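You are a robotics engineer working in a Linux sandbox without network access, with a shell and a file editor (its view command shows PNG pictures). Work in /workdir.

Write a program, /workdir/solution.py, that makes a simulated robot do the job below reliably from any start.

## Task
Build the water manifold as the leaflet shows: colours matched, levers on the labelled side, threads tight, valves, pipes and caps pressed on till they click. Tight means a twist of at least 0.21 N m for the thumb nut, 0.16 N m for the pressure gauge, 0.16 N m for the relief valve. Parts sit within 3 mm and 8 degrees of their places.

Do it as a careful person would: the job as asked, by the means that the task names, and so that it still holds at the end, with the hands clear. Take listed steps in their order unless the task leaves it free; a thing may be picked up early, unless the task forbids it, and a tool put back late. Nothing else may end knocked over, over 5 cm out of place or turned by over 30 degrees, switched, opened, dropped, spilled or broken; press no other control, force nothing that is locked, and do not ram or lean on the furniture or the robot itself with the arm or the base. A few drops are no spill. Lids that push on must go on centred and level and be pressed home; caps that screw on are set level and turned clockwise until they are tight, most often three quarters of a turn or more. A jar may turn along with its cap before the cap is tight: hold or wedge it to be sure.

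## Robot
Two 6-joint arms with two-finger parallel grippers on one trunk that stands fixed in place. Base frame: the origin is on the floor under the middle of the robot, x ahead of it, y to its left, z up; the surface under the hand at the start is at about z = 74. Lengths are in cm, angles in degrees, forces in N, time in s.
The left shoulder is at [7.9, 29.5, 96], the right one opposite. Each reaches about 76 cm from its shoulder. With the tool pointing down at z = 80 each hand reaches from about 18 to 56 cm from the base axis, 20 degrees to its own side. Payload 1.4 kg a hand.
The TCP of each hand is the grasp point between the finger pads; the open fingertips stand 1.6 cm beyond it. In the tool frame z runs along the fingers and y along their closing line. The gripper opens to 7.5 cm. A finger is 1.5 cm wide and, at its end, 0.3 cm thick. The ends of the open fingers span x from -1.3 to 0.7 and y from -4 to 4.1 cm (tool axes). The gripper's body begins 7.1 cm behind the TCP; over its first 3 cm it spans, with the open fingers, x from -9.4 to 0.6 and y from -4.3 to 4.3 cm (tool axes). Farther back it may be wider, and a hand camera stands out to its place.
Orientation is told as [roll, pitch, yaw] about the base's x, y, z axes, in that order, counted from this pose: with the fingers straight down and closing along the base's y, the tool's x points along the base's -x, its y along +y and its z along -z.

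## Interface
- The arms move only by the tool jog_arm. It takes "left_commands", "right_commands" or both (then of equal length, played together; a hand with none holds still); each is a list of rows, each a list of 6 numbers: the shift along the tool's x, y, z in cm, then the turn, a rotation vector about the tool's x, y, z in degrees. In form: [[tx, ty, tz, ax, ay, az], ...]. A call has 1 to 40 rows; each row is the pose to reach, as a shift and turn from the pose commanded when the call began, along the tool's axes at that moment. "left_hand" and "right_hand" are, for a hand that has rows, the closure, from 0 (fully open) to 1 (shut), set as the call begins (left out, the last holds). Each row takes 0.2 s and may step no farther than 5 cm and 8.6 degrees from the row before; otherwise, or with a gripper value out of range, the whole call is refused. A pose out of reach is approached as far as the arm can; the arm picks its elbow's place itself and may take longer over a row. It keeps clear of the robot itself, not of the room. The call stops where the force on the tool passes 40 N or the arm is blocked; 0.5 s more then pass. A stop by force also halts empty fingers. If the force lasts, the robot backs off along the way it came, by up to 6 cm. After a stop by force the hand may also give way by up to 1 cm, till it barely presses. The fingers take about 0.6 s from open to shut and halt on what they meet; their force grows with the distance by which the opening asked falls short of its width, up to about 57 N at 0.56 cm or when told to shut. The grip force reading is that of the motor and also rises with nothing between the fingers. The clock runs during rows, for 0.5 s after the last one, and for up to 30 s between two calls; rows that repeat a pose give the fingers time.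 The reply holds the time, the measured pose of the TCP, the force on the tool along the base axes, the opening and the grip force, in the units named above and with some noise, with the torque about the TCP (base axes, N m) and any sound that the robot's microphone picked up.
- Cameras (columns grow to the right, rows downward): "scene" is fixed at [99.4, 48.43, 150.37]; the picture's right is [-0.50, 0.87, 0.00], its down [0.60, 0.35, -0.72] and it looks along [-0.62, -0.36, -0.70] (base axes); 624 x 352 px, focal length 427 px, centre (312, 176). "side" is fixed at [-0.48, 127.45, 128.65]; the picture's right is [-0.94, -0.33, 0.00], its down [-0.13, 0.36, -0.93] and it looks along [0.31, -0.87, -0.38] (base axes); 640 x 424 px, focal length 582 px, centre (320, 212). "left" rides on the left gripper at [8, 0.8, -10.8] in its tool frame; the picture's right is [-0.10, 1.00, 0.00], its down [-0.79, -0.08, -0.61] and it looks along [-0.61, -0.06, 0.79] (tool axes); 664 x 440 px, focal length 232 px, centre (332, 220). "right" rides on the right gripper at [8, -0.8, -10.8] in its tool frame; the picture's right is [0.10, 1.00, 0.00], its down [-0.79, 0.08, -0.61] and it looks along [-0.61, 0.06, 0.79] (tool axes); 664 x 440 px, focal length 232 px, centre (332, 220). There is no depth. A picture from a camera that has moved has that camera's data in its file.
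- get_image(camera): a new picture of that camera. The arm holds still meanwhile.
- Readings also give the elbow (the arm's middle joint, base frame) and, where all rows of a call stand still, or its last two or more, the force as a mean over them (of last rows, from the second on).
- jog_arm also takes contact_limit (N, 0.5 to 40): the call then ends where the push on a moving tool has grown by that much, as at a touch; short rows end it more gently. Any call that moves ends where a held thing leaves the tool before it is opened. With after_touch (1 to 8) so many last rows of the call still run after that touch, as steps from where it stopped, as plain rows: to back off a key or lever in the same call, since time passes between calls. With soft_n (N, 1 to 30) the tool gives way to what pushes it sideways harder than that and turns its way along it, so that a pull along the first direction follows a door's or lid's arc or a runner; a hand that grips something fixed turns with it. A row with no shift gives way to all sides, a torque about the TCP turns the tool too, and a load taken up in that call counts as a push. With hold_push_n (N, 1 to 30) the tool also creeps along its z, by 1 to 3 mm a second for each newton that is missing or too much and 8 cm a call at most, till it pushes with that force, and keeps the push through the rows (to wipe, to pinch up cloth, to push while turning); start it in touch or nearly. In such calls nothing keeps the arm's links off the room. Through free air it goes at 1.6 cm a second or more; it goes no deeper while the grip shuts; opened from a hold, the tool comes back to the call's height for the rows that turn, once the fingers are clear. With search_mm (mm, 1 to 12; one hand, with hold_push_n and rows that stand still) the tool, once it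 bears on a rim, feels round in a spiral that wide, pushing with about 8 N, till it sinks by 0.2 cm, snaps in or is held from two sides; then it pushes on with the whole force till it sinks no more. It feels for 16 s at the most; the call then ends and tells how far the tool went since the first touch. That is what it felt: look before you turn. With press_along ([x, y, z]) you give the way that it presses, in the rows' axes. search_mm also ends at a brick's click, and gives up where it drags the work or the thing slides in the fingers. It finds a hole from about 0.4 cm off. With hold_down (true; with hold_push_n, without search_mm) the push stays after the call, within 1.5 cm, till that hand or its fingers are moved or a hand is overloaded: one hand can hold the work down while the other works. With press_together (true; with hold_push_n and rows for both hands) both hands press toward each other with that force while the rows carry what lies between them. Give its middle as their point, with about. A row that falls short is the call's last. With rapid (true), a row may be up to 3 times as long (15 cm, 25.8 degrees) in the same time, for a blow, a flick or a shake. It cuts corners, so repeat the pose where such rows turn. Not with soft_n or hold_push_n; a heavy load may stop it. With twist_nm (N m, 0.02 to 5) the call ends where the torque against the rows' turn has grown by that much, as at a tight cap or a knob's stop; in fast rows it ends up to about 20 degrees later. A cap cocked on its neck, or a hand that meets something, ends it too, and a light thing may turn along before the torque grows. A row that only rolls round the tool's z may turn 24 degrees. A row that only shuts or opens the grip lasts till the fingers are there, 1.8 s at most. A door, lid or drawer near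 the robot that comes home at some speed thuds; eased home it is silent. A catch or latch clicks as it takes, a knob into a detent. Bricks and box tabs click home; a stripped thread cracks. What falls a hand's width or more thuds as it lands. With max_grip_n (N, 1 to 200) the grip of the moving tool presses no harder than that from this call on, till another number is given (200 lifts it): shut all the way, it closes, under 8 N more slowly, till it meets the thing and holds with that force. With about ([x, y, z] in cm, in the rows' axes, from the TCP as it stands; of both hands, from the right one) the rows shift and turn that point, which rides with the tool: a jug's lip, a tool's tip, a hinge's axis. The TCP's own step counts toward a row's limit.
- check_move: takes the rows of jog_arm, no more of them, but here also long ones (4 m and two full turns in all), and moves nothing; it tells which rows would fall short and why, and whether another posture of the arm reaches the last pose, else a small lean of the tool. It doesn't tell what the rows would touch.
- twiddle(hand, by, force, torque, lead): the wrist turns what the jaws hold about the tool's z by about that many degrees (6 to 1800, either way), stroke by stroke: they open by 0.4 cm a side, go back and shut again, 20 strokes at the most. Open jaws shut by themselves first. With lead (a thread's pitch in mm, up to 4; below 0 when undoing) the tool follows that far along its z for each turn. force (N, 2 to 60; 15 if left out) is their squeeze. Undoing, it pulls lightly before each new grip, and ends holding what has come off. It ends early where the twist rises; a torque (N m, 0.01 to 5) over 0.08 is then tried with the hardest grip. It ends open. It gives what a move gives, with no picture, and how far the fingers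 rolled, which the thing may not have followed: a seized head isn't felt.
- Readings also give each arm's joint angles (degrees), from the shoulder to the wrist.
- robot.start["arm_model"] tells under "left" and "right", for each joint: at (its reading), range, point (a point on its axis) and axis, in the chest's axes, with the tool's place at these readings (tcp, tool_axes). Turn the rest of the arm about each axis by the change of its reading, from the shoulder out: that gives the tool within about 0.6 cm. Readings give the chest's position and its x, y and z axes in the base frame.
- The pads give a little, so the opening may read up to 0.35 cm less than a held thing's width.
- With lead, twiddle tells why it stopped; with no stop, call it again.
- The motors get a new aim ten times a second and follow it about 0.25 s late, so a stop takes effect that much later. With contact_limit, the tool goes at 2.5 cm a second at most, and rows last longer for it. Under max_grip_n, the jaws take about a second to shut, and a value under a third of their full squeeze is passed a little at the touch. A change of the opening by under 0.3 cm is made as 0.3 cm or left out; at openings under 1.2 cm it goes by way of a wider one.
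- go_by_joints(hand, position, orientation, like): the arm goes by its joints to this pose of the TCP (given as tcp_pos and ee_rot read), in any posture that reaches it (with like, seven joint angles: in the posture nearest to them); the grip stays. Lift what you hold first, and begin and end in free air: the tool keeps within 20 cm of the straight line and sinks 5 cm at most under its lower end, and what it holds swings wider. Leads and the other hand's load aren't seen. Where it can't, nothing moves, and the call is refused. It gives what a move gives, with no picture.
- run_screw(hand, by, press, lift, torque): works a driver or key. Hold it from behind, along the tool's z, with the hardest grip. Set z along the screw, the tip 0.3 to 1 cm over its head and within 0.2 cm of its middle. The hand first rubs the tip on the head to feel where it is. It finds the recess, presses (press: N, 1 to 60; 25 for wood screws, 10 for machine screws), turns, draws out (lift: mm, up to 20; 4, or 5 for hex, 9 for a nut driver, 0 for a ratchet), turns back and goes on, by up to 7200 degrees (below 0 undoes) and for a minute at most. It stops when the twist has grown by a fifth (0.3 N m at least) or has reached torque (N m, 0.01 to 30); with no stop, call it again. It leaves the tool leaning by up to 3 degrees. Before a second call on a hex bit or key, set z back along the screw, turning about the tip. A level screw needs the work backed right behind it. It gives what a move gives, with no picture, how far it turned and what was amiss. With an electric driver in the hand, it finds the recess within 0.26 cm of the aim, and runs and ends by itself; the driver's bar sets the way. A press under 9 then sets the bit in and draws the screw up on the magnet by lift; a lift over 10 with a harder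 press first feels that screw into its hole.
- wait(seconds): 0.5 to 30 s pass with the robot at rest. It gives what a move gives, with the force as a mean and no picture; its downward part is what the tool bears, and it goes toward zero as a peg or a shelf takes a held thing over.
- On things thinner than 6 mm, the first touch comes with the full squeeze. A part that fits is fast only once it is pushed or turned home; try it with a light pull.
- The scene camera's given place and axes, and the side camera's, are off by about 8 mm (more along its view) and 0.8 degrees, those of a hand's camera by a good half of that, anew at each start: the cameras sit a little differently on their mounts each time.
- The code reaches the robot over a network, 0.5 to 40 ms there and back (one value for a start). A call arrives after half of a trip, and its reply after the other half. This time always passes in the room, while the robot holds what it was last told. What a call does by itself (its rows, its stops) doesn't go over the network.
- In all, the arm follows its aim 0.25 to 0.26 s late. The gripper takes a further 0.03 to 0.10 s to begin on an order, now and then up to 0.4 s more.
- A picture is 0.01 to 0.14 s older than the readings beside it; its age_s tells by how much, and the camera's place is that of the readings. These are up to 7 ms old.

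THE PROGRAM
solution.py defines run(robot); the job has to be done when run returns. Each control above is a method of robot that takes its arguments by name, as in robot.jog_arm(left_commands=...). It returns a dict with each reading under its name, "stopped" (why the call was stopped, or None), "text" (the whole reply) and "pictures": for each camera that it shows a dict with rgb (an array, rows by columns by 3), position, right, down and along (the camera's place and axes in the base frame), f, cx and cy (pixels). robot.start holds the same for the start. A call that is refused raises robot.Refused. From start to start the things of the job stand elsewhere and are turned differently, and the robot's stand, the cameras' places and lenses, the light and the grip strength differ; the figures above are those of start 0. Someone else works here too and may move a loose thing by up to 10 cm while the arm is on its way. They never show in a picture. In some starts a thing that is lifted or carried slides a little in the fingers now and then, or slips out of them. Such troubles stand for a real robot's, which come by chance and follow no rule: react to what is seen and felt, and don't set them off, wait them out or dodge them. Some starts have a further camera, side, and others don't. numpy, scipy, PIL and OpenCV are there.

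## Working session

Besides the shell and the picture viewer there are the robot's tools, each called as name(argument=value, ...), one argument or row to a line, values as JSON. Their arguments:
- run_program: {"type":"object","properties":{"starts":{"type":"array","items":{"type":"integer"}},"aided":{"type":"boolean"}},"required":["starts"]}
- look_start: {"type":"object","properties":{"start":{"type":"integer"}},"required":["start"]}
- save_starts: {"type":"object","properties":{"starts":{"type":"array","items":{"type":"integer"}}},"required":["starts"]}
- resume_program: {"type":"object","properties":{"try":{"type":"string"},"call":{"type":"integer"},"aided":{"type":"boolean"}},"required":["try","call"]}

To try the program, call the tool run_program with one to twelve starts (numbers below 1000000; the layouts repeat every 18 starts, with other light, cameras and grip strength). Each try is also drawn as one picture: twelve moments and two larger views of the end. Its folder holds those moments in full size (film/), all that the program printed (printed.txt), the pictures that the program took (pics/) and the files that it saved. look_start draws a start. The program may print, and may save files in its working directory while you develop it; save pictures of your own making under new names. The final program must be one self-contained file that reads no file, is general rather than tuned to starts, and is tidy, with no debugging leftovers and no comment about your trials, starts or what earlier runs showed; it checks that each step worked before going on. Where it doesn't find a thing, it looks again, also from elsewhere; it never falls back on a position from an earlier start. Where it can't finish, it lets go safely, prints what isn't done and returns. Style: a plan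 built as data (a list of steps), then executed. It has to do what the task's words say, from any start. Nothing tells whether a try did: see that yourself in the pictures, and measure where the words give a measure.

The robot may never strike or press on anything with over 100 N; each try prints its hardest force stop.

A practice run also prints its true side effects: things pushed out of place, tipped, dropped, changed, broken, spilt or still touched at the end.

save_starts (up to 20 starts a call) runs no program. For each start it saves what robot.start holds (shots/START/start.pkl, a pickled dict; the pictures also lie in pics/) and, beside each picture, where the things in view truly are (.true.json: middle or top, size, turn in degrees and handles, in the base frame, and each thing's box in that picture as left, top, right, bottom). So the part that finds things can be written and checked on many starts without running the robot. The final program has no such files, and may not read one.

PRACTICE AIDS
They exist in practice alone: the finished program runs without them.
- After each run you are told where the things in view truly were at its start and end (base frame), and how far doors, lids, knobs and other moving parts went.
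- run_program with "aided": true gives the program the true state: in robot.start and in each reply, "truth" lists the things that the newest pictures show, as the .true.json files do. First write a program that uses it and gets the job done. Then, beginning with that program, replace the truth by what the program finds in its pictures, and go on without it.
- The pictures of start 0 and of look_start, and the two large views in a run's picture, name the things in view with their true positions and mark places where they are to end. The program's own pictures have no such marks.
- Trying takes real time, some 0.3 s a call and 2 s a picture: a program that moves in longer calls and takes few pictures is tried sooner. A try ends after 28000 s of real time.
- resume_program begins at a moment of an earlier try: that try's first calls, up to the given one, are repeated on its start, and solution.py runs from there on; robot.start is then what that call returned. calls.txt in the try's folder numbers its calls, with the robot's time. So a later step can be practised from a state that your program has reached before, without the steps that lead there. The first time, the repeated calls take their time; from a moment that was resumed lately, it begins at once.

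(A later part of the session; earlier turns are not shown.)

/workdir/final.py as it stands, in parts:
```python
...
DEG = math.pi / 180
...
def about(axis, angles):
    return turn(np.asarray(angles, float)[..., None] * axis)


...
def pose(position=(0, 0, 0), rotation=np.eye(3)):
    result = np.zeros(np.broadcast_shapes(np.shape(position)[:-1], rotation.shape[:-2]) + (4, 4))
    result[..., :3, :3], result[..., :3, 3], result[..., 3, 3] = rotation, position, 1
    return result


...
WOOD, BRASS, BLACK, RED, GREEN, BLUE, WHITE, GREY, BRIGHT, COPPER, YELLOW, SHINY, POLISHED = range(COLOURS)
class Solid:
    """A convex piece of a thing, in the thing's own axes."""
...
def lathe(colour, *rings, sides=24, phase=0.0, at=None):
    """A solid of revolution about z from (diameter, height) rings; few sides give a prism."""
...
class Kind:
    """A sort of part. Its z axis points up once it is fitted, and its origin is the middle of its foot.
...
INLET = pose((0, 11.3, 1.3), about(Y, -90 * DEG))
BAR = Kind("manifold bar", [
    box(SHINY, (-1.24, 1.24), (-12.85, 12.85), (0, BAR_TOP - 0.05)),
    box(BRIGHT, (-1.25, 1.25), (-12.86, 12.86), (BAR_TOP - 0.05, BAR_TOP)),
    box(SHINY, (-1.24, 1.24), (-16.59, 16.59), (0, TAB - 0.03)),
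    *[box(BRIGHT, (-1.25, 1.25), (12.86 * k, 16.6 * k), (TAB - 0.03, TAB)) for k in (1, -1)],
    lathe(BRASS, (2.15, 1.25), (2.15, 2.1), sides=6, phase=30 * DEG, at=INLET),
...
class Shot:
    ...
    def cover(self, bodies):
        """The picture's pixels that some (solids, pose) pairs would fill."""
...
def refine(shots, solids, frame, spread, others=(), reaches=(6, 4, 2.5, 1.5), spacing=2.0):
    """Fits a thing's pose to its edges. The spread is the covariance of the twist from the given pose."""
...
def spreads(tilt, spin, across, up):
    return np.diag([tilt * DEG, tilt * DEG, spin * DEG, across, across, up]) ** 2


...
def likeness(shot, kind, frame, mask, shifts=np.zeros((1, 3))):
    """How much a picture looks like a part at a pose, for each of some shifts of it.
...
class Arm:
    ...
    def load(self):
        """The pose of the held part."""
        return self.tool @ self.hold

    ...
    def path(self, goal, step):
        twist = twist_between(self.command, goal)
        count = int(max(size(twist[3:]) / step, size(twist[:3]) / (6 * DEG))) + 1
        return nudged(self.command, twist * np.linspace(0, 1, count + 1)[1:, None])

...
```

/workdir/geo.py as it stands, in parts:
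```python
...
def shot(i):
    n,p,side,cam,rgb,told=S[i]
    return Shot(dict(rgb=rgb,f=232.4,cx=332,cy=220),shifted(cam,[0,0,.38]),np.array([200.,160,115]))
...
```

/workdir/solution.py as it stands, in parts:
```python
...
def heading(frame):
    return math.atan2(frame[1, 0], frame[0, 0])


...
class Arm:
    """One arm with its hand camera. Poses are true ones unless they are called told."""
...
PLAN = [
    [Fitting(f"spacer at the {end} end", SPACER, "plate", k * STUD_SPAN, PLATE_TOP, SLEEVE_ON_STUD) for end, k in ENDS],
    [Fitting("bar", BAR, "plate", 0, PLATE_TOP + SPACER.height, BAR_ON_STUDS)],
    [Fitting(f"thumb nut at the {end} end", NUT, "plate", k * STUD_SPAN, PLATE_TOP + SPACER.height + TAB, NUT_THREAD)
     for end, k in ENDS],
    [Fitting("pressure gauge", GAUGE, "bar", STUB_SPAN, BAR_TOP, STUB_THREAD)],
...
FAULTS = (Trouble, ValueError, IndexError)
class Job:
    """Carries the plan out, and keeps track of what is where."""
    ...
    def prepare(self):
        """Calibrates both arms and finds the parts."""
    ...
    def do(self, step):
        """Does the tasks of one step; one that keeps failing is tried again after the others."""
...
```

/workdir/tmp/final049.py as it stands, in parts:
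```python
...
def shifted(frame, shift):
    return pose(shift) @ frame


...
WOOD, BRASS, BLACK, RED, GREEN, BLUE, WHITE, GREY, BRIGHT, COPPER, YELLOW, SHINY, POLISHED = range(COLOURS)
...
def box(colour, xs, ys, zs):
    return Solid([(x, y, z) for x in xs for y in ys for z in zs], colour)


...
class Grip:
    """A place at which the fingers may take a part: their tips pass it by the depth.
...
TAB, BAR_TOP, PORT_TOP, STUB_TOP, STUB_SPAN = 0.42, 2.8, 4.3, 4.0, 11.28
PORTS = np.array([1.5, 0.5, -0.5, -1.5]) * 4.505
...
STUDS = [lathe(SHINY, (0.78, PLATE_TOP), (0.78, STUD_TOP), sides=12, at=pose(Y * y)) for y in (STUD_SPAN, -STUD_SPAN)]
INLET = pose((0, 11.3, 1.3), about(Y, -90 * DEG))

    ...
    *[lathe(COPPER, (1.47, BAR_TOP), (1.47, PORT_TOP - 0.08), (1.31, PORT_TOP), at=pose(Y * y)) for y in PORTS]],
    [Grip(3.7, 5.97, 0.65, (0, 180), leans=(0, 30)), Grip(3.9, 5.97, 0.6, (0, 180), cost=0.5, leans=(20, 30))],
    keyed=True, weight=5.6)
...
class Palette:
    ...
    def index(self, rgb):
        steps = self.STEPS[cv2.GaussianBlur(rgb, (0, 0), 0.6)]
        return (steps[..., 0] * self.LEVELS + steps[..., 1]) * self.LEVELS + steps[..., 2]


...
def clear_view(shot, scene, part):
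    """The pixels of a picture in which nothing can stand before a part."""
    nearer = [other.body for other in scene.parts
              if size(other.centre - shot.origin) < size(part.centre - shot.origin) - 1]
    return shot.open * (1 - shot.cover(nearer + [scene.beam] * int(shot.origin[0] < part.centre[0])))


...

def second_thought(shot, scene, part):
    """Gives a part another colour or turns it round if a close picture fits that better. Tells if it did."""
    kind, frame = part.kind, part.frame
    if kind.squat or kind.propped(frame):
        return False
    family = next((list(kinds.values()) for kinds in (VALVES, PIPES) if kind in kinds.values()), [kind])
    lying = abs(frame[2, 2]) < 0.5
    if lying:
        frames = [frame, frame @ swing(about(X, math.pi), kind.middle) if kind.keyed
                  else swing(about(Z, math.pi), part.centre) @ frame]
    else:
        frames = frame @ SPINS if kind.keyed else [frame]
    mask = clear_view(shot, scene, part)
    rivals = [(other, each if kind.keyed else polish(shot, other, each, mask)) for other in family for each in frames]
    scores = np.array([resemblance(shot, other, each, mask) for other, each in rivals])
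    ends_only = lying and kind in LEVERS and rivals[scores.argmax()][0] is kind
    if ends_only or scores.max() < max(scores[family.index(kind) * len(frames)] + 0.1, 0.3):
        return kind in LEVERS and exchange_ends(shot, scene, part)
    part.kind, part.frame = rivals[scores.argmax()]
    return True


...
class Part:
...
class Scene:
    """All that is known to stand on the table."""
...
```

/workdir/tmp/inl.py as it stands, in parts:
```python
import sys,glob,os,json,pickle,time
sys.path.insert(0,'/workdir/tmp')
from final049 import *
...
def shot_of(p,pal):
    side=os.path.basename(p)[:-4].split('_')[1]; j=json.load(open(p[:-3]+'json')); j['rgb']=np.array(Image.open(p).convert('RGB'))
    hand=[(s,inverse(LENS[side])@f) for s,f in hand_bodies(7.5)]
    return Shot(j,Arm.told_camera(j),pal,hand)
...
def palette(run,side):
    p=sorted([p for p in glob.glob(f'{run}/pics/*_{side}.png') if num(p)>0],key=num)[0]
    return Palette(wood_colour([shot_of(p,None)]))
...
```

```bash
cd /workdir && cat > tmp/inl2.py <<'E'
import sys; sys.path.insert(0,'/workdir/tmp')
from inl import *
D=pickle.load(open('tmp/inlA.pkl','rb'))+pickle.load(open('tmp/inlB.pkl','rb'))
body=[Solid(s.corners,SHINY) for s in BAR.solids[:1]]
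IN=Kind('inlet',[lathe(BRASS,(2.15,1.25),(2.15,2.1),sides=6,phase=30*DEG),lathe(BRASS,(1.72,2.1),(1.72,3.68),(1.52,3.78))])
pals={}; tiles=[]; res=[]
for run,p,side,f,share in D:
    if (run,side) not in pals: pals[run,side]=palette(run,side)
    sh=shot_of(p,pals[run,side])
    if (f[:3,0]@(sh.origin-f[:3,3]))>0: f=f@pose(rotation=about(Z,math.pi))   # first: inlet toward the camera's side
    row=[]
    for g in (f,f@pose(rotation=about(Z,math.pi))):
        mask=sh.open*(1-sh.cover([(BAR.solids[:5]+BAR.solids[7:],g)]))
        a,seen,_=likeness(sh,IN,g@INLET,mask)
        fit=refine([sh],BAR.solids[5:7],g,spreads(.1,.1,.05,.05),[(BAR.solids[:5]+BAR.solids[7:],g)],(2.5,1.5))
        row+=[a[0],seen[0],fit.hits,fit.total,likeness(sh,BAR,g,sh.open)[0][0]]
    res.append((p,row))
    print(p[5:].replace('/pics',''),f'{share:.2f}',' | '.join(f'{r[0]:5.2f} seen {r[1]:.2f} {r[2]:3d}/{r[3]:3d} all {r[4]:5.2f}' for r in (row[:5],row[5:])))
E
./py tmp/inl2.py
```

```text
049_start172/277_right.png 0.77  0.50 seen 0.78  11/ 45 all  0.53 | -0.58 seen 0.59   0/ 29 all  0.48
049_start172/280_right.png 0.76  0.05 seen 0.76   3/ 50 all  0.44 | -0.53 seen 0.53   0/ 31 all  0.38
049_start172/292_right.png 0.65  0.07 seen 0.68   6/ 54 all  0.43 | -0.52 seen 0.52   0/ 31 all  0.37
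049_start172/320_right.png 0.67  0.48 seen 0.78  28/ 47 all  0.49 | -0.54 seen 0.58   0/ 30 all  0.41
049_start173/249_left.png 0.83  0.54 seen 0.55  36/ 67 all  0.31 | -0.31 seen 0.30   0/ 19 all  0.22
049_start173/254_left.png 0.77  0.45 seen 0.45  43/ 70 all  0.19 | -0.21 seen 0.21   0/ 17 all  0.13
049_start174/233_left.png 0.80  0.66 seen 0.81  24/ 50 all  0.58 | -0.61 seen 0.61   0/ 28 all  0.51
049_start174/236_left.png 0.75  0.60 seen 0.74  27/ 55 all  0.50 | -0.58 seen 0.58   0/ 30 all  0.43
049_start175/248_right.png 0.74  0.72 seen 0.82  23/ 47 all  0.58 | -0.62 seen 0.64   0/ 31 all  0.51
049_start175/253_right.png 0.73  0.71 seen 0.79  33/ 54 all  0.41 | -0.60 seen 0.60   0/ 35 all  0.33
049_start175/268_right.png 0.74  0.68 seen 0.74  34/ 60 all  0.41 | -0.50 seen 0.58   0/ 35 all  0.35
049_start175/284_right.png 0.78  0.62 seen 0.63  31/ 60 all  0.56 | -0.41 seen 0.45   0/ 27 all  0.49
049_start175/287_right.png 0.80  0.57 seen 0.58  35/ 59 all  0.51 | -0.26 seen 0.33   0/ 27 all  0.41
049_start176/303_left.png 0.81  0.61 seen 0.64  31/ 62 all  0.43 | -0.43 seen 0.43   0/ 24 all  0.35
049_start176/307_left.png 0.82  0.55 seen 0.57  37/ 69 all  0.41 | -0.33 seen 0.33   0/ 22 all  0.31
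049_start177/286_right.png 0.77  0.62 seen 0.76  22/ 44 all  0.54 | -0.57 seen 0.58   0/ 29 all  0.46
049_start177/289_right.png 0.74  0.65 seen 0.69  28/ 53 all  0.57 | -0.51 seen 0.51   0/ 29 all  0.49
049_start177/296_right.png 0.62  0.59 seen 0.65  36/ 56 all  0.40 | -0.45 seen 0.45   0/ 30 all  0.33
049_start177/299_right.png 0.77  0.63 seen 0.66  34/ 57 all  0.46 | -0.47 seen 0.48   0/ 32 all  0.37
049_start177/317_right.png 0.81  0.56 seen 0.58  31/ 52 all  0.38 | -0.36 seen 0.36   0/ 25 all  0.30
049_start178/232_right.png 0.81  0.66 seen 0.77  27/ 47 all  0.60 | -0.58 seen 0.58   0/ 29 all  0.53
049_start178/236_right.png 0.81  0.63 seen 0.69  25/ 52 all  0.54 | -0.52 seen 0.52   0/ 31 all  0.46
049_start178/242_right.png 0.56  0.62 seen 0.71  38/ 57 all  0.29 | -0.49 seen 0.51   0/ 31 all  0.22
049_start179/277_right.png 0.81  0.63 seen 0.75  25/ 47 all  0.54 | -0.59 seen 0.59   0/ 29 all  0.47
049_start179/281_right.png 0.79  0.71 seen 0.74  33/ 54 all  0.51 | -0.52 seen 0.52   0/ 32 all  0.44
049_start179/288_right.png 0.51  0.69 seen 0.71  38/ 57 all  0.28 | -0.48 seen 0.50   0/ 32 all  0.20
049_start180/244_left.png 0.72 -0.83 seen 0.83   0/ 49 all  0.50 |  0.48 seen 0.62  21/ 31 all  0.60
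049_start180/249_left.png 0.65 -0.82 seen 0.82   0/ 56 all  0.42 |  0.47 seen 0.59  24/ 32 all  0.52
049_start180/275_left.png 0.88 -0.64 seen 0.64   0/ 59 all  0.35 |  0.37 seen 0.41  19/ 25 all  0.45
049_start180/279_left.png 0.88 -0.57 seen 0.57   0/ 66 all  0.25 |  0.32 seen 0.33  20/ 24 all  0.37
049_start181/238_right.png 0.81  0.09 seen 0.83   0/ 49 all  0.48 | -0.74 seen 0.74   0/ 34 all  0.44
049_start181/277_right.png 0.73  0.50 seen 0.81  20/ 47 all  0.49 | -0.51 seen 0.61   0/ 32 all  0.41
049_start182/259_left.png 0.71  0.70 seen 0.75  26/ 60 all  0.52 | -0.58 seen 0.58   0/ 30 all  0.44
049_start182/263_left.png 0.74  0.67 seen 0.70  32/ 67 all  0.47 | -0.47 seen 0.47   0/ 29 all  0.40
049_start183/262_right.png 0.72  0.05 seen 0.81   0/ 49 all  0.54 | -0.66 seen 0.66   0/ 33 all  0.52
049_start183/266_right.png 0.64 -0.04 seen 0.82   0/ 54 all  0.40 | -0.61 seen 0.61   0/ 35 all  0.33
037_start154/274_right.png 0.76  0.71 seen 0.82  18/ 49 all  0.63 | -0.64 seen 0.64   0/ 32 all  0.55
037_start154/279_right.png 0.74  0.54 seen 0.78  16/ 53 all  0.48 | -0.58 seen 0.58   0/ 33 all  0.42
037_start155/244_left.png 0.83  0.63 seen 0.64  31/ 61 all  0.44 | -0.42 seen 0.43   0/ 23 all  0.37
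037_start155/248_left.png 0.83  0.56 seen 0.57  34/ 68 all  0.42 | -0.32 seen 0.33   0/ 22 all  0.32
037_start156/247_left.png 0.75  0.75 seen 0.83  25/ 53 all  0.58 | -0.63 seen 0.64   0/ 30 all  0.50
037_start156/251_left.png 0.71  0.73 seen 0.80  28/ 60 all  0.49 | -0.60 seen 0.60   0/ 30 all  0.41
037_start156/260_left.png 0.71  0.75 seen 0.80  36/ 68 all  0.40 | -0.57 seen 0.57   0/ 33 all  0.32
037_start157/253_left.png 0.77  0.68 seen 0.73  31/ 58 all  0.41 | -0.53 seen 0.53   0/ 26 all  0.33
037_start157/257_left.png 0.80  0.65 seen 0.67  39/ 65 all  0.35 | -0.49 seen 0.49   0/ 26 all  0.27
037_start157/267_left.png 0.76  0.60 seen 0.63  54/ 69 all  0.21 | -0.40 seen 0.39   0/ 26 all  0.10
037_start157/350_right.png 0.83  0.63 seen 0.67  36/ 55 all  0.51 | -0.49 seen 0.49   0/ 27 all  0.43
037_start157/356_right.png 0.84  0.61 seen 0.63  38/ 58 all  0.44 | -0.41 seen 0.41   0/ 27 all  0.35
037_start158/234_left.png 0.81  0.60 seen 0.61  29/ 58 all  0.47 | -0.40 seen 0.40   0/ 22 all  0.37
037_start158/239_left.png 0.77  0.56 seen 0.56  34/ 65 all  0.42 | -0.31 seen 0.31   0/ 20 all  0.32
037_start158/253_left.png 0.71  0.47 seen 0.52  28/ 70 all  0.29 | -0.23 seen 0.23   0/ 18 all  0.20
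037_start159/291_right.png 0.79  0.65 seen 0.76  32/ 46 all  0.52 | -0.58 seen 0.58   0/ 29 all  0.44
037_start159/294_right.png 0.78  0.62 seen 0.70  29/ 55 all  0.48 | -0.53 seen 0.53   0/ 30 all  0.41
037_start159/309_right.png 0.77  0.61 seen 0.69  36/ 59 all  0.37 | -0.49 seen 0.49   0/ 31 all  0.29
037_start159/312_right.png 0.78  0.58 seen 0.67  36/ 58 all  0.35 | -0.49 seen 0.49   0/ 31 all  0.28
037_start159/331_right.png 0.82  0.56 seen 0.60  40/ 60 all  0.37 | -0.41 seen 0.41   0/ 26 all  0.29
044_start160/300_right.png 0.80  0.66 seen 0.76  24/ 49 all  0.58 | -0.57 seen 0.57   0/ 31 all  0.50
044_start160/303_right.png 0.81  0.66 seen 0.69  32/ 55 all  0.50 | -0.53 seen 0.53   0/ 32 all  0.43
044_start161/286_right.png 0.80  0.67 seen 0.76  25/ 52 all  0.54 | -0.59 seen 0.59   0/ 31 all  0.47
044_start161/290_right.png 0.77  0.64 seen 0.69  31/ 55 all  0.47 | -0.51 seen 0.51   0/ 30 all  0.40
044_start162/235_left.png 0.75  0.65 seen 0.82  22/ 52 all  0.62 | -0.60 seen 0.61   0/ 29 all  0.55
044_start162/240_left.png 0.71  0.67 seen 0.78  27/ 56 all  0.51 | -0.58 seen 0.58   0/ 30 all  0.43
044_start162/250_left.png 0.75  0.61 seen 0.74  31/ 60 all  0.37 | -0.57 seen 0.57   0/ 31 all  0.32
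044_start162/253_left.png 0.71  0.66 seen 0.76  35/ 62 all  0.44 | -0.40 seen 0.58   0/ 31 all  0.38
044_start162/271_left.png 0.79  0.61 seen 0.64  30/ 58 all  0.49 | -0.42 seen 0.43   0/ 24 all  0.42
044_start163/253_right.png 0.74  0.35 seen 0.83   7/ 53 all  0.47 | -0.73 seen 0.73   0/ 36 all  0.41
044_start164/244_left.png 0.80  0.63 seen 0.74  26/ 54 all  0.58 | -0.59 seen 0.59   0/ 27 all  0.51
044_start164/248_left.png 0.78  0.58 seen 0.72  28/ 59 all  0.51 | -0.52 seen 0.52   0/ 28 all  0.45
044_start165/250_right.png 0.77 -0.04 seen 0.82   0/ 48 all  0.50 | -0.61 seen 0.61   0/ 30 all  0.45
044_start166/237_right.png 0.55 -0.07 seen 1.00   0/ 53 all  0.39 | -0.81 seen 0.82   0/ 43 all  0.32
044_start167/234_left.png 0.80  0.67 seen 0.83  26/ 49 all  0.48 | -0.62 seen 0.62   0/ 29 all  0.42
044_start167/238_left.png 0.77  0.67 seen 0.76  28/ 55 all  0.43 | -0.57 seen 0.58   0/ 30 all  0.35
044_start167/281_left.png 0.73  0.58 seen 0.81  19/ 51 all  0.45 | -0.50 seen 0.61   0/ 31 all  0.38
044_start168/327_left.png 0.71  0.70 seen 0.73  26/ 58 all  0.54 | -0.52 seen 0.52   0/ 27 all  0.48
044_start168/330_left.png 0.72  0.62 seen 0.70  28/ 60 all  0.50 | -0.44 seen 0.44   0/ 27 all  0.43
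044_start169/238_left.png 0.80  0.59 seen 0.60  32/ 59 all  0.37 | -0.40 seen 0.40   0/ 22 all  0.28
044_start169/243_left.png 0.82  0.56 seen 0.56  41/ 67 all  0.30 | -0.30 seen 0.30   0/ 19 all  0.19
044_start170/239_right.png 0.76  0.68 seen 0.77  25/ 49 all  0.51 | -0.59 seen 0.59   0/ 29 all  0.44
044_start170/243_right.png 0.75  0.65 seen 0.70  30/ 52 all  0.49 | -0.51 seen 0.51   0/ 30 all  0.43
044_start170/249_right.png 0.51  0.65 seen 0.71  36/ 58 all  0.27 | -0.48 seen 0.49   0/ 30 all  0.20
044_start171/281_right.png 0.69 -0.06 seen 0.81   0/ 47 all  0.44 | -0.61 seen 0.61   0/ 30 all  0.38
044_start171/295_right.png 0.52  0.43 seen 0.76   7/ 53 all  0.22 | -0.56 seen 0.58   0/ 32 all  0.15
044_start171/320_right.png 0.51  0.54 seen 0.79  32/ 48 all  0.37 | -0.49 seen 0.58   0/ 30 all  0.31
037_start148/299_right.png 0.68  0.51 seen 0.73  31/ 50 all  0.50 | -0.53 seen 0.53   0/ 31 all  0.42
037_start149/343_left.png 0.75  0.78 seen 0.83  24/ 48 all  0.52 | -0.61 seen 0.62   0/ 31 all  0.42
037_start149/348_left.png 0.73  0.71 seen 0.81  26/ 56 all  0.40 | -0.59 seen 0.60   0/ 31 all  0.32
037_start149/362_left.png 0.72  0.66 seen 0.76  32/ 60 all  0.35 | -0.56 seen 0.57   0/ 31 all  0.26
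037_start149/391_left.png 0.62  0.53 seen 0.83  30/ 53 all  0.47 | -0.49 seen 0.61   0/ 31 all  0.41
037_start150/255_left.png 0.74  0.71 seen 0.72  32/ 61 all  0.43 | -0.51 seen 0.51   0/ 27 all  0.35
037_start150/259_left.png 0.73  0.67 seen 0.69  30/ 64 all  0.32 | -0.44 seen 0.44   0/ 28 all  0.22
037_start151/281_left.png 0.77  0.61 seen 0.62  34/ 59 all  0.32 | -0.41 seen 0.41   0/ 24 all  0.22
037_start151/285_left.png 0.79  0.55 seen 0.55  39/ 66 all  0.32 | -0.31 seen 0.31   0/ 19 all  0.23
037_start152/240_right.png 0.78  0.70 seen 0.78  25/ 50 all  0.52 | -0.60 seen 0.60   0/ 32 all  0.45
037_start152/244_right.png 0.79  0.68 seen 0.71  31/ 55 all  0.47 | -0.53 seen 0.53   0/ 31 all  0.39
037_start152/250_right.png 0.76  0.62 seen 0.66  35/ 62 all  0.39 | -0.50 seen 0.50   0/ 33 all  0.31
037_start153/297_right.png 0.77 -0.20 seen 0.82   0/ 46 all  0.53 | -0.62 seen 0.62   0/ 31 all  0.48
```

```bash
cd /workdir; for r in runs/03[4-9]_* runs/04[0-9]_*; do echo "$r $(stat -c '%y' $r/solution.py | cut -c9-19) $(stat -c '%y' $r/calls.txt | cut -c9-19) $(tail -1 $r/calls.txt)"; done | awk '{print}' | tail -75; ls -la --time-style=full-iso tmp/final0*.py tmp/sol0*.py | cut -c30-
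```

```text
runs/034_start131 29 07:51:09 01 00:00:00 1781 2470.1 s jog_arm
runs/035_start132 29 10:22:13 01 00:00:00 1670 2339.5 s jog_arm
runs/035_start133 29 10:22:16 01 00:00:00 1983 2667.5 s jog_arm
runs/035_start134 29 10:22:16 01 00:00:00 1833 2428.2 s jog_arm
runs/035_start135 29 10:22:16 01 00:00:00 1946 2664.1 s jog_arm
runs/036_start136 29 12:18:45 01 00:00:00 2016 2798.4 s jog_arm
runs/036_start137 29 12:18:45 01 00:00:00 1957 2709.1 s jog_arm
runs/036_start138 29 12:18:10 01 00:00:00 1606 2197.8 s jog_arm
runs/036_start139 29 12:17:42 01 00:00:00 1813 2523.6 s jog_arm
runs/036_start140 29 12:18:12 01 00:00:00 1976 2693.5 s jog_arm
runs/036_start141 29 12:18:44 01 00:00:00 2182 2880.1 s jog_arm
runs/036_start142 29 12:18:10 01 00:00:00 1705 2395.9 s jog_arm
runs/036_start143 29 12:17:43 01 00:00:00 1958 2673.3 s jog_arm
runs/036_start144 29 12:17:42 01 00:00:00 1971 2693.6 s jog_arm
runs/036_start145 29 12:18:11 01 00:00:00 1827 2497.6 s jog_arm
runs/036_start146 29 12:18:45 01 00:00:00 1896 2551.1 s jog_arm
runs/036_start147 29 12:17:42 01 00:00:00 1758 2575.0 s jog_arm
runs/037_start148 29 14:45:39 01 00:00:00 1868 2598.9 s jog_arm
runs/037_start149 29 14:46:13 01 00:00:00 2089 2913.0 s jog_arm
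runs/037_start150 29 14:45:40 01 00:00:00 1828 2519.9 s jog_arm
runs/037_start151 29 14:45:38 01 00:00:00 2032 2859.6 s jog_arm
runs/037_start152 29 14:46:09 01 00:00:00 1567 2239.3 s jog_arm
runs/037_start153 29 14:46:10 01 00:00:00 1742 2424.7 s jog_arm
runs/037_start154 29 14:46:38 01 00:00:00 1797 2526.4 s jog_arm
runs/037_start155 29 14:45:39 01 00:00:00 2058 2844.6 s jog_arm
runs/037_start156 29 14:46:44 01 00:00:00 1681 2257.8 s jog_arm
runs/037_start157 29 14:46:39 01 00:00:00 1956 2648.2 s jog_arm
runs/037_start158 29 14:46:10 01 00:00:00 1930 2612.4 s jog_arm
runs/037_start159 29 14:46:42 01 00:00:00 1315 1865.5 s jog_arm
runs/038_start157 29 16:54:50 01 00:00:00 361 561.9 s jog_arm
runs/038_start159 29 16:54:50 01 00:00:00 374 560.8 s jog_arm
runs/039_start159 29 17:21:21 01 00:00:00 333 425.5 s get_image
runs/040_start159 29 17:37:09 01 00:00:00 341 433.8 s get_image
runs/041_start159 29 17:40:24 01 00:00:00 322 416.6 s get_image
runs/042_start159 29 17:55:10 01 00:00:00 335 428.5 s get_image
runs/043_start142 29 18:07:47 01 00:00:00 241 341.9 s jog_arm
runs/043_start143 29 18:07:04 01 00:00:00 341 474.8 s jog_arm
runs/043_start145 29 18:07:48 01 00:00:00 256 378.0 s jog_arm
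runs/043_start148 29 18:07:48 01 00:00:00 269 373.0 s jog_arm
runs/043_start149 29 18:07:05 01 00:00:00 255 360.3 s jog_arm
runs/043_start150 29 18:07:05 01 00:00:00 311 461.4 s jog_arm
runs/043_start151 29 18:07:45 01 00:00:00 264 355.4 s jog_arm
runs/043_start152 29 18:07:04 01 00:00:00 324 464.1 s jog_arm
runs/043_start153 29 18:08:39 01 00:00:00 278 378.7 s jog_arm
runs/043_start155 29 18:08:37 01 00:00:00 271 382.1 s jog_arm
runs/043_start157 29 18:08:39 01 00:00:00 259 348.2 s jog_arm
runs/043_start159 29 18:08:39 01 00:00:00 318 418.7 s jog_arm
runs/044_start160 29 18:36:45 01 00:00:00 1768 2502.6 s jog_arm
runs/044_start161 29 18:37:33 01 00:00:00 2223 2971.0 s jog_arm
runs/044_start162 29 18:37:37 01 00:00:00 1862 2589.5 s jog_arm
runs/044_start163 29 18:36:47 01 00:00:00 1694 2329.0 s jog_arm
runs/044_start164 29 18:36:46 01 00:00:00 1895 2565.5 s jog_arm
runs/044_start165 29 18:37:37 01 00:00:00 1468 2079.8 s jog_arm
runs/044_start166 29 18:36:46 01 00:00:00 1770 2479.8 s jog_arm
runs/044_start167 29 18:36:03 01 00:00:00 1890 2563.7 s jog_arm
runs/044_start168 29 18:36:02 01 00:00:00 2124 2891.2 s jog_arm
runs/044_start169 29 18:36:02 01 00:00:00 1515 2154.3 s jog_arm
runs/044_start170 29 18:37:35 01 00:00:00 1822 2486.2 s jog_arm
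runs/044_start171 29 18:36:02 01 00:00:00 759 1243.4 s jog_arm
runs/045_start171 29 20:48:04 01 00:00:00 556 880.3 s get_image
runs/047_start171 29 21:20:21 01 00:00:00 1150 1845.0 s jog_arm
runs/048_start164 29 21:52:41 01 00:00:00 561 753.1 s jog_arm
runs/048_start169 29 21:52:41 01 00:00:00 415 529.8 s jog_arm
runs/049_start172 29 22:35:03 01 00:00:00 1945 2709.1 s jog_arm
runs/049_start173 29 22:35:03 01 00:00:00 1507 2257.1 s jog_arm
runs/049_start174 29 22:36:39 01 00:00:00 1660 2275.4 s jog_arm
runs/049_start175 29 22:35:44 01 00:00:00 1862 2567.6 s jog_arm
runs/049_start176 29 22:35:03 01 00:00:00 1878 2504.9 s jog_arm
runs/049_start177 29 22:35:46 01 00:00:00 2093 2817.0 s jog_arm
runs/049_start178 29 22:36:38 01 00:00:00 1560 2253.3 s jog_arm
runs/049_start179 29 22:35:04 01 00:00:00 2040 2740.3 s jog_arm
runs/049_start180 29 22:35:47 01 00:00:00 2014 2336.8 s jog_arm
runs/049_start181 29 22:36:39 01 00:00:00 1858 2472.2 s jog_arm
runs/049_start182 29 22:35:47 01 00:00:00 1784 2492.9 s jog_arm
runs/049_start183 29 22:36:36 01 00:00:00 1922 2614.3 s jog_arm
92 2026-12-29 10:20:32.961842447 +0000 tmp/final035.py
11 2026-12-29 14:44:31.783557275 +0000 tmp/final037.py
26 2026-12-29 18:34:25.472818952 +0000 tmp/final044.py
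49 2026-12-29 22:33:53.345558621 +0000 tmp/final049.py
60 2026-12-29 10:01:41.487834529 +0000 tmp/sol034.py
63 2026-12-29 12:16:41.740846562 +0000 tmp/sol036.py
97 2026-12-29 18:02:58.479270995 +0000 tmp/sol043.py
```

```bash
cd /workdir && cat > tmp/patch50.py <<'E'
s=open('tmp/final049.py').read()
a=s.index('INLET = pose((0, 11.3'); b=s.index('    [Grip(3.7, 5.97')
s=s[:a]+'''INLET_SEAT, HALF_TURN = pose((0, 11.3, 1.3), about(Y, -90 * DEG)), pose(rotation=about(Z, math.pi))


def inlet_at(seat):
    return [lathe(BRASS, (2.15, 1.25), (2.15, 2.1), sides=6, phase=30 * DEG, at=seat),
            lathe(BRASS, (1.72, 2.1), (1.72, 3.68), (1.52, 3.78), at=seat)]


INLET = Kind("inlet", inlet_at(np.eye(4)))
BAR_BLOCK = [
    box(SHINY, (-1.24, 1.24), (-12.85, 12.85), (0, BAR_TOP - 0.05)),
    box(BRIGHT, (-1.25, 1.25), (-12.86, 12.86), (BAR_TOP - 0.05, BAR_TOP)),
    box(SHINY, (-1.24, 1.24), (-16.59, 16.59), (0, TAB - 0.03)),
    *[box(BRIGHT, (-1.25, 1.25), (12.86 * k, 16.6 * k), (TAB - 0.03, TAB)) for k in (1, -1)]]
BAR_OUTLETS = [
    *[lathe(BRASS, (1.08, BAR_TOP), (1.08, STUB_TOP - 0.08), (0.92, STUB_TOP), at=pose(Y * y))
      for y in (STUB_SPAN, -STUB_SPAN)],
    *[lathe(COPPER, (1.47, BAR_TOP), (1.47, PORT_TOP - 0.08), (1.31, PORT_TOP), at=pose(Y * y)) for y in PORTS]]
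BAR = Kind(
    "manifold bar", BAR_BLOCK + inlet_at(INLET_SEAT) + BAR_OUTLETS,
'''+s[b:]
old='''def second_thought(shot, scene, part):
    """Gives a part another colour or turns it round if a close picture fits that better. Tells if it did."""
    kind, frame = part.kind, part.frame
'''
assert s.count(old)==1
s=s.replace(old,'''def bar_is_reversed(shot, scene, bar):
    """Whether a close picture shows no inlet where the bar's pose has it, and more of one at the other end."""
    mask = clear_view(shot, scene, bar) * (1 - shot.cover([(BAR_BLOCK + BAR_OUTLETS, bar.frame)]))
    own, seen, _ = likeness(shot, INLET, bar.frame @ INLET_SEAT, mask)
    other, _, _ = likeness(shot, INLET, bar.frame @ HALF_TURN @ INLET_SEAT, mask)
    return own[0] < min(-0.55 * seen[0], other[0] - 0.4)


'''+old+'''    if kind is BAR and bar_is_reversed(shot, scene, part):
        part.frame = frame @ HALF_TURN
        return True
''')
open('tmp/final050.py','w').write(s)
E
python3 tmp/patch50.py && grep -n "INLET\|HALF_TURN" tmp/final049.py; diff tmp/final049.py tmp/final050.py
cat > tmp/inl3.py <<'E'
import sys; sys.path.insert(0,'/workdir/tmp')
from inl import *
import final049 as O, final050 as N
print('old: bar squat',O.BAR.squat,O.BAR.height,'| same model',np.array_equal(O.BAR.skin,N.BAR.skin),np.array_equal(O.BAR.corners,N.BAR.corners))
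D=pickle.load(open('tmp/inlA.pkl','rb'))+pickle.load(open('tmp/inlB.pkl','rb'))
pals={}; false=miss=n=0; rng=np.random.default_rng(0)
sc=N.Scene()
for run,p,side,f,share in D:
    if (run,side) not in pals: pals[run,side]=palette(run,side)
    sh=shot_of(p,pals[run,side])
    if (f[:3,0]@(sh.origin-f[:3,3]))>0: f=f@N.HALF_TURN
    if '049_start180' in run: f=f@N.HALF_TURN
    for k in range(6):
        g=shifted(f,rng.normal(0,0.2,3)*(k>0)); n+=1
        a=N.second_thought(sh,sc,N.Part(N.BAR,g)); b=N.second_thought(sh,sc,N.Part(N.BAR,g@N.HALF_TURN))
        false+=a; miss+=not b
        if a or (not b and k==0): print(p,k,a,b)
print(len(D),'pictures',n,'poses; false flips',false,'missed',miss)
E
./py tmp/inl3.py; grep -n "shunned" tmp/final050.py | head -20; ls shots | head -3; python3 -c "
import json,glob
f=sorted(glob.glob('shots/*/pics/*scene*.true.json'))[0]; d=json.load(open(f)); d=d if isinstance(d,list) else d.get('things',d); print([t for t in d if 'bar' in str(t)][:1])"
```

```text
287:INLET = pose((0, 11.3, 1.3), about(Y, -90 * DEG))
294:    lathe(BRASS, (2.15, 1.25), (2.15, 2.1), sides=6, phase=30 * DEG, at=INLET),
295:    lathe(BRASS, (1.72, 2.1), (1.72, 3.68), (1.52, 3.78), at=INLET),
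287c287
< INLET = pose((0, 11.3, 1.3), about(Y, -90 * DEG))
---
> INLET_SEAT, HALF_TURN = pose((0, 11.3, 1.3), about(Y, -90 * DEG)), pose(rotation=about(Z, math.pi))
289c289,296
< BAR = Kind("manifold bar", [
---
> 
> def inlet_at(seat):
>     return [lathe(BRASS, (2.15, 1.25), (2.15, 2.1), sides=6, phase=30 * DEG, at=seat),
>             lathe(BRASS, (1.72, 2.1), (1.72, 3.68), (1.52, 3.78), at=seat)]
> 
> 
> INLET = Kind("inlet", inlet_at(np.eye(4)))
> BAR_BLOCK = [
293,295c300,301
<     *[box(BRIGHT, (-1.25, 1.25), (12.86 * k, 16.6 * k), (TAB - 0.03, TAB)) for k in (1, -1)],
<     lathe(BRASS, (2.15, 1.25), (2.15, 2.1), sides=6, phase=30 * DEG, at=INLET),
<     lathe(BRASS, (1.72, 2.1), (1.72, 3.68), (1.52, 3.78), at=INLET),
---
>     *[box(BRIGHT, (-1.25, 1.25), (12.86 * k, 16.6 * k), (TAB - 0.03, TAB)) for k in (1, -1)]]
> BAR_OUTLETS = [
298c304,306
<     *[lathe(COPPER, (1.47, BAR_TOP), (1.47, PORT_TOP - 0.08), (1.31, PORT_TOP), at=pose(Y * y)) for y in PORTS]],
---
>     *[lathe(COPPER, (1.47, BAR_TOP), (1.47, PORT_TOP - 0.08), (1.31, PORT_TOP), at=pose(Y * y)) for y in PORTS]]
> BAR = Kind(
>     "manifold bar", BAR_BLOCK + inlet_at(INLET_SEAT) + BAR_OUTLETS,
900a909,916
> def bar_is_reversed(shot, scene, bar):
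>     """Whether a close picture shows no inlet where the bar's pose has it, and more of one at the other end."""
>     mask = clear_view(shot, scene, bar) * (1 - shot.cover([(BAR_BLOCK + BAR_OUTLETS, bar.frame)]))
>     own, seen, _ = likeness(shot, INLET, bar.frame @ INLET_SEAT, mask)
>     other, _, _ = likeness(shot, INLET, bar.frame @ HALF_TURN @ INLET_SEAT, mask)
>     return own[0] < min(-0.55 * seen[0], other[0] - 0.4)
> 
> 
903a920,922
>     if kind is BAR and bar_is_reversed(shot, scene, part):
>         part.frame = frame @ HALF_TURN
>         return True
old: bar squat True 4.3 | same model True True
96 pictures 576 poses; false flips 0 missed 5
1970:def plan_carry(arms, scene, part, goal, joint, shunned):
1973:    At the goal the hand needs the room and the strength that the joint asks. The shunned poses of the tool, each with
1984:    failed = [tool for _, node, tool in shunned if node == 0 and size(tool[:3, 3] - part.centre) < 7 and not part.mounted]
1995:    for arm, node, tool in shunned:
2671:        self.parts, self.done, self.fast, self.shunned = {}, set(), set(), {}
2745:        shunned = self.shunned.setdefault(fitting.name, [])
2753:                carry = plan_carry(self.arms, self.scene, part, goal, fitting.joint, shunned)
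2757:                shunned.append((arm, 0, part.frame @ carry.grasp.frame))
2762:                if not part.mounted or len(shunned) > 2 and fitting.name not in self.fast:
2770:            shunned.pop()
2774:                shunned.append((arm, 1, carry.end @ carry.grasp.frame))
0
1
10
[{'name': 'manifold bar', 'centre': [28.7, 3.0, 76.1], 'size': [33.2, 5.2, 4.3], 'yaw': -82.0, 'tilt': 0, 'foot_top_z': [74.0, 78.3], 'box': [232, 142, 351, 184]}]
```

```bash
cd /workdir && sed -n 1968,2055p tmp/final050.py; cat > tmp/tail50.py <<'E'


import os
_whole = run


class _Enough(BaseException):
    pass


def run(robot):
    if not robot.start.get("truth") or not os.path.exists("/workdir/tmp/tail50.py") and False:
        return _whole(robot)
    yaws = [t["yaw"] for t in robot.start["truth"] if t["name"] == BAR.name]
    job, count, take = Job(robot), [0], Arm.take

    def counted(self, reply):
        count[0] += 1
        if count[0] > 400:
            raise _Enough
        return take(self, reply)
    Arm.take = counted
    try:
        job.prepare()
        for bar in [part for part in job.scene.parts if part.kind is BAR]:
            right = not yaws or math.cos(heading(bar.frame) - (yaws[0] + 90) * DEG) > 0
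            print("TEST truth yaw", yaws, "survey heading", round(heading(bar.frame) / DEG), "right" if right else "WRONG")
            if right:
                bar.frame = bar.frame @ HALF_TURN
                print("TEST reversed on purpose")
        for step in PLAN[:2]:
            job.do(step)
    except FAULTS as trouble:
        print(f"Giving up: {trouble}")
    except _Enough:
        print("TEST call limit")
    print("TEST done", sorted(job.done), count)
E
sed -i 's/ or not os.path.exists("\/workdir\/tmp\/tail50.py") and False//; /^import os$/d' tmp/tail50.py
cat tmp/final050.py tmp/tail50.py > solution.py && ./py -c "import solution; print('ok')"
```

```text
def plan_carry(arms, scene, part, goal, joint, shunned):
    """The first carry on the cheapest way that brings a part to its goal, by way of stops on the table if need be.

    At the goal the hand needs the room and the strength that the joint asks. The shunned poses of the tool, each with
    its arm and with 0 for the start or 1 for the goal, are those that have failed; poses like them cost more.
    """
    kind, obstacles, rise, stroke = part.kind, scene.obstacles(part), joint.rise + 1.5, joint.spins
    grasps = grasps_of(kind)
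    frames, extra = np.array([grasp.frame for grasp in grasps]), np.float32([grasp.grip.cost for grasp in grasps])

    def priced(poses, rises, skew=SKEW):
        tools = stances(kind, np.array(poses))[:, None] @ frames[:, None]
        return np.stack([reach_costs(arm, tools, rises, skew) + extra[:, None] / 2 for arm in arms], 1)

    failed = [tool for _, node, tool in shunned if node == 0 and size(tool[:3, 3] - part.centre) < 7 and not part.mounted]
    if len(failed) > 1 and (carry := plan_clearing(arms, scene, part)):
        return carry
    if len(failed) % 3 == 2 and abs(part.frame[2, 2]) < 0.5 and (carry := plan_shove(arms, scene, part)):
        return carry
    if len(failed) > 2 and len(failed) % 3 != 1 and (carry := plan_aside(arms, scene, part, part.centre, failed)):
        return carry
    poses = [part.frame, goal]
    costs = np.vstack([priced([part.frame], [0, 5], skew_for(part)), priced([goal], [0, 3 if part.mounted else rise])])
    costs[1] = np.mean([np.roll(costs[1], -k, -1) for k in range(stroke + 1)], 0) * 2
    costs[1] += [np.nan_to_num(joint.strain(arm, stances(kind, goal) @ frames[:, None], goal[:3, 3])) for arm in arms]
    for arm, node, tool in shunned:
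        alike = np.einsum("...ij,ij", (stances(kind, poses[node]) @ frames[:, None])[..., :3, :3], tool[:3, :3]) > 2.8
        costs[node] += 0.8 * alike * (node == 0)
        costs[node, arms.index(arm)] += 0.8 * alike
    checked = set()

    def holds(node, side, grasp):
        """Puts the hand's room into a grasp's cost at a place. Gives whether the cost stays as it was."""
        entry = (node, side, grasp, costs[node, side, grasp].argmin())
        if entry in checked:
            return True
        checked.add(entry)
        tools = stances(kind, poses[node])[(entry[3] + np.arange(stroke + 1 if node == 1 else 1)) % 24] @ frames[grasp]
        width, gap = min(grasps[grasp].span + (0.5 if node == 1 else 0.8), OPEN), 1.0
        for tool, height in zip(tools, [rise if node == 1 else 5.0] + [0.5] * stroke):
            gap = min(gap, room(arms[side], tool, width, obstacles, height)) if gap > 0 else gap
        costs[entry] += np.inf if gap < 0.08 else (1 - gap) ** 2 + 6 * math.exp(-gap / 0.2) * (gap < 1)
        return gap >= 1

    for hops, limit in [(1, np.inf)] if part.mounted else [(1, 5.0), (5, np.inf)]:
        if hops > 1:
            poses += free_stops(arms, scene, part)
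            costs = np.vstack([costs, *[priced([stop], [2.5]) + np.float32(2 * unsteady(kind, stop)) for stop in poses[2:]]])
        least = costs.min(-1).reshape(len(poses), -1)
        for _ in range(4000):
            total, way = cheapest_way(least, hops)
            if not total < limit:
                break
            entries = [(node, *divmod(link, len(grasps))) for a, link, b in way for node in (a, b)]
            if all([holds(*entry) for entry in entries]):
                (_, side, grasp), (node, _, _) = entries[:2]
                start, end = (stances(kind, poses[k])[costs[k, side, grasp].argmin()] for k in (0, node))
                return Carry(part, arms[side], grasps[grasp], start, end, node == 1)
            for node, side, grasp in entries:
                least[node, side * len(grasps) + grasp] = costs[node, side, grasp].min()
    if part.mounted or not np.isfinite(costs[1]).any():
        raise Trouble(f"no arm can bring the {kind.name} to its place")
    carry = (plan_aside(arms, scene, part, part.centre, failed) or plan_clearing(arms, scene, part)
             or plan_shove(arms, scene, part))
    if carry is None:
        raise HemmedIn(f"no hand can get at the {kind.name}")
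    return carry


def cheapest_way(costs, hops):
    """The cheapest chain of (place, grasp, place) from place 0 to place 1, given each grasp's cost at each place."""
    reached, trail, best = np.r_[0.0, np.full(len(costs) - 1, np.inf)], [], (np.inf, [])
    while len(trail) < hops and reached.min() < best[0]:
        taken = reached[:, None] + costs
        put = taken.min(0) + costs
        trail.append((taken.argmin(0), put.argmin(1)))
        reached = put.min(1)
        if reached[1] < best[0]:
            way, node = [], 1
            for sources, links in trail[::-1]:
                way.insert(0, (sources[links[node]], links[node], node))
                node = way[0][0]
            best = (reached[1], way)
        reached[:2] = np.inf
        reached += 3.0
    return best
ok
```

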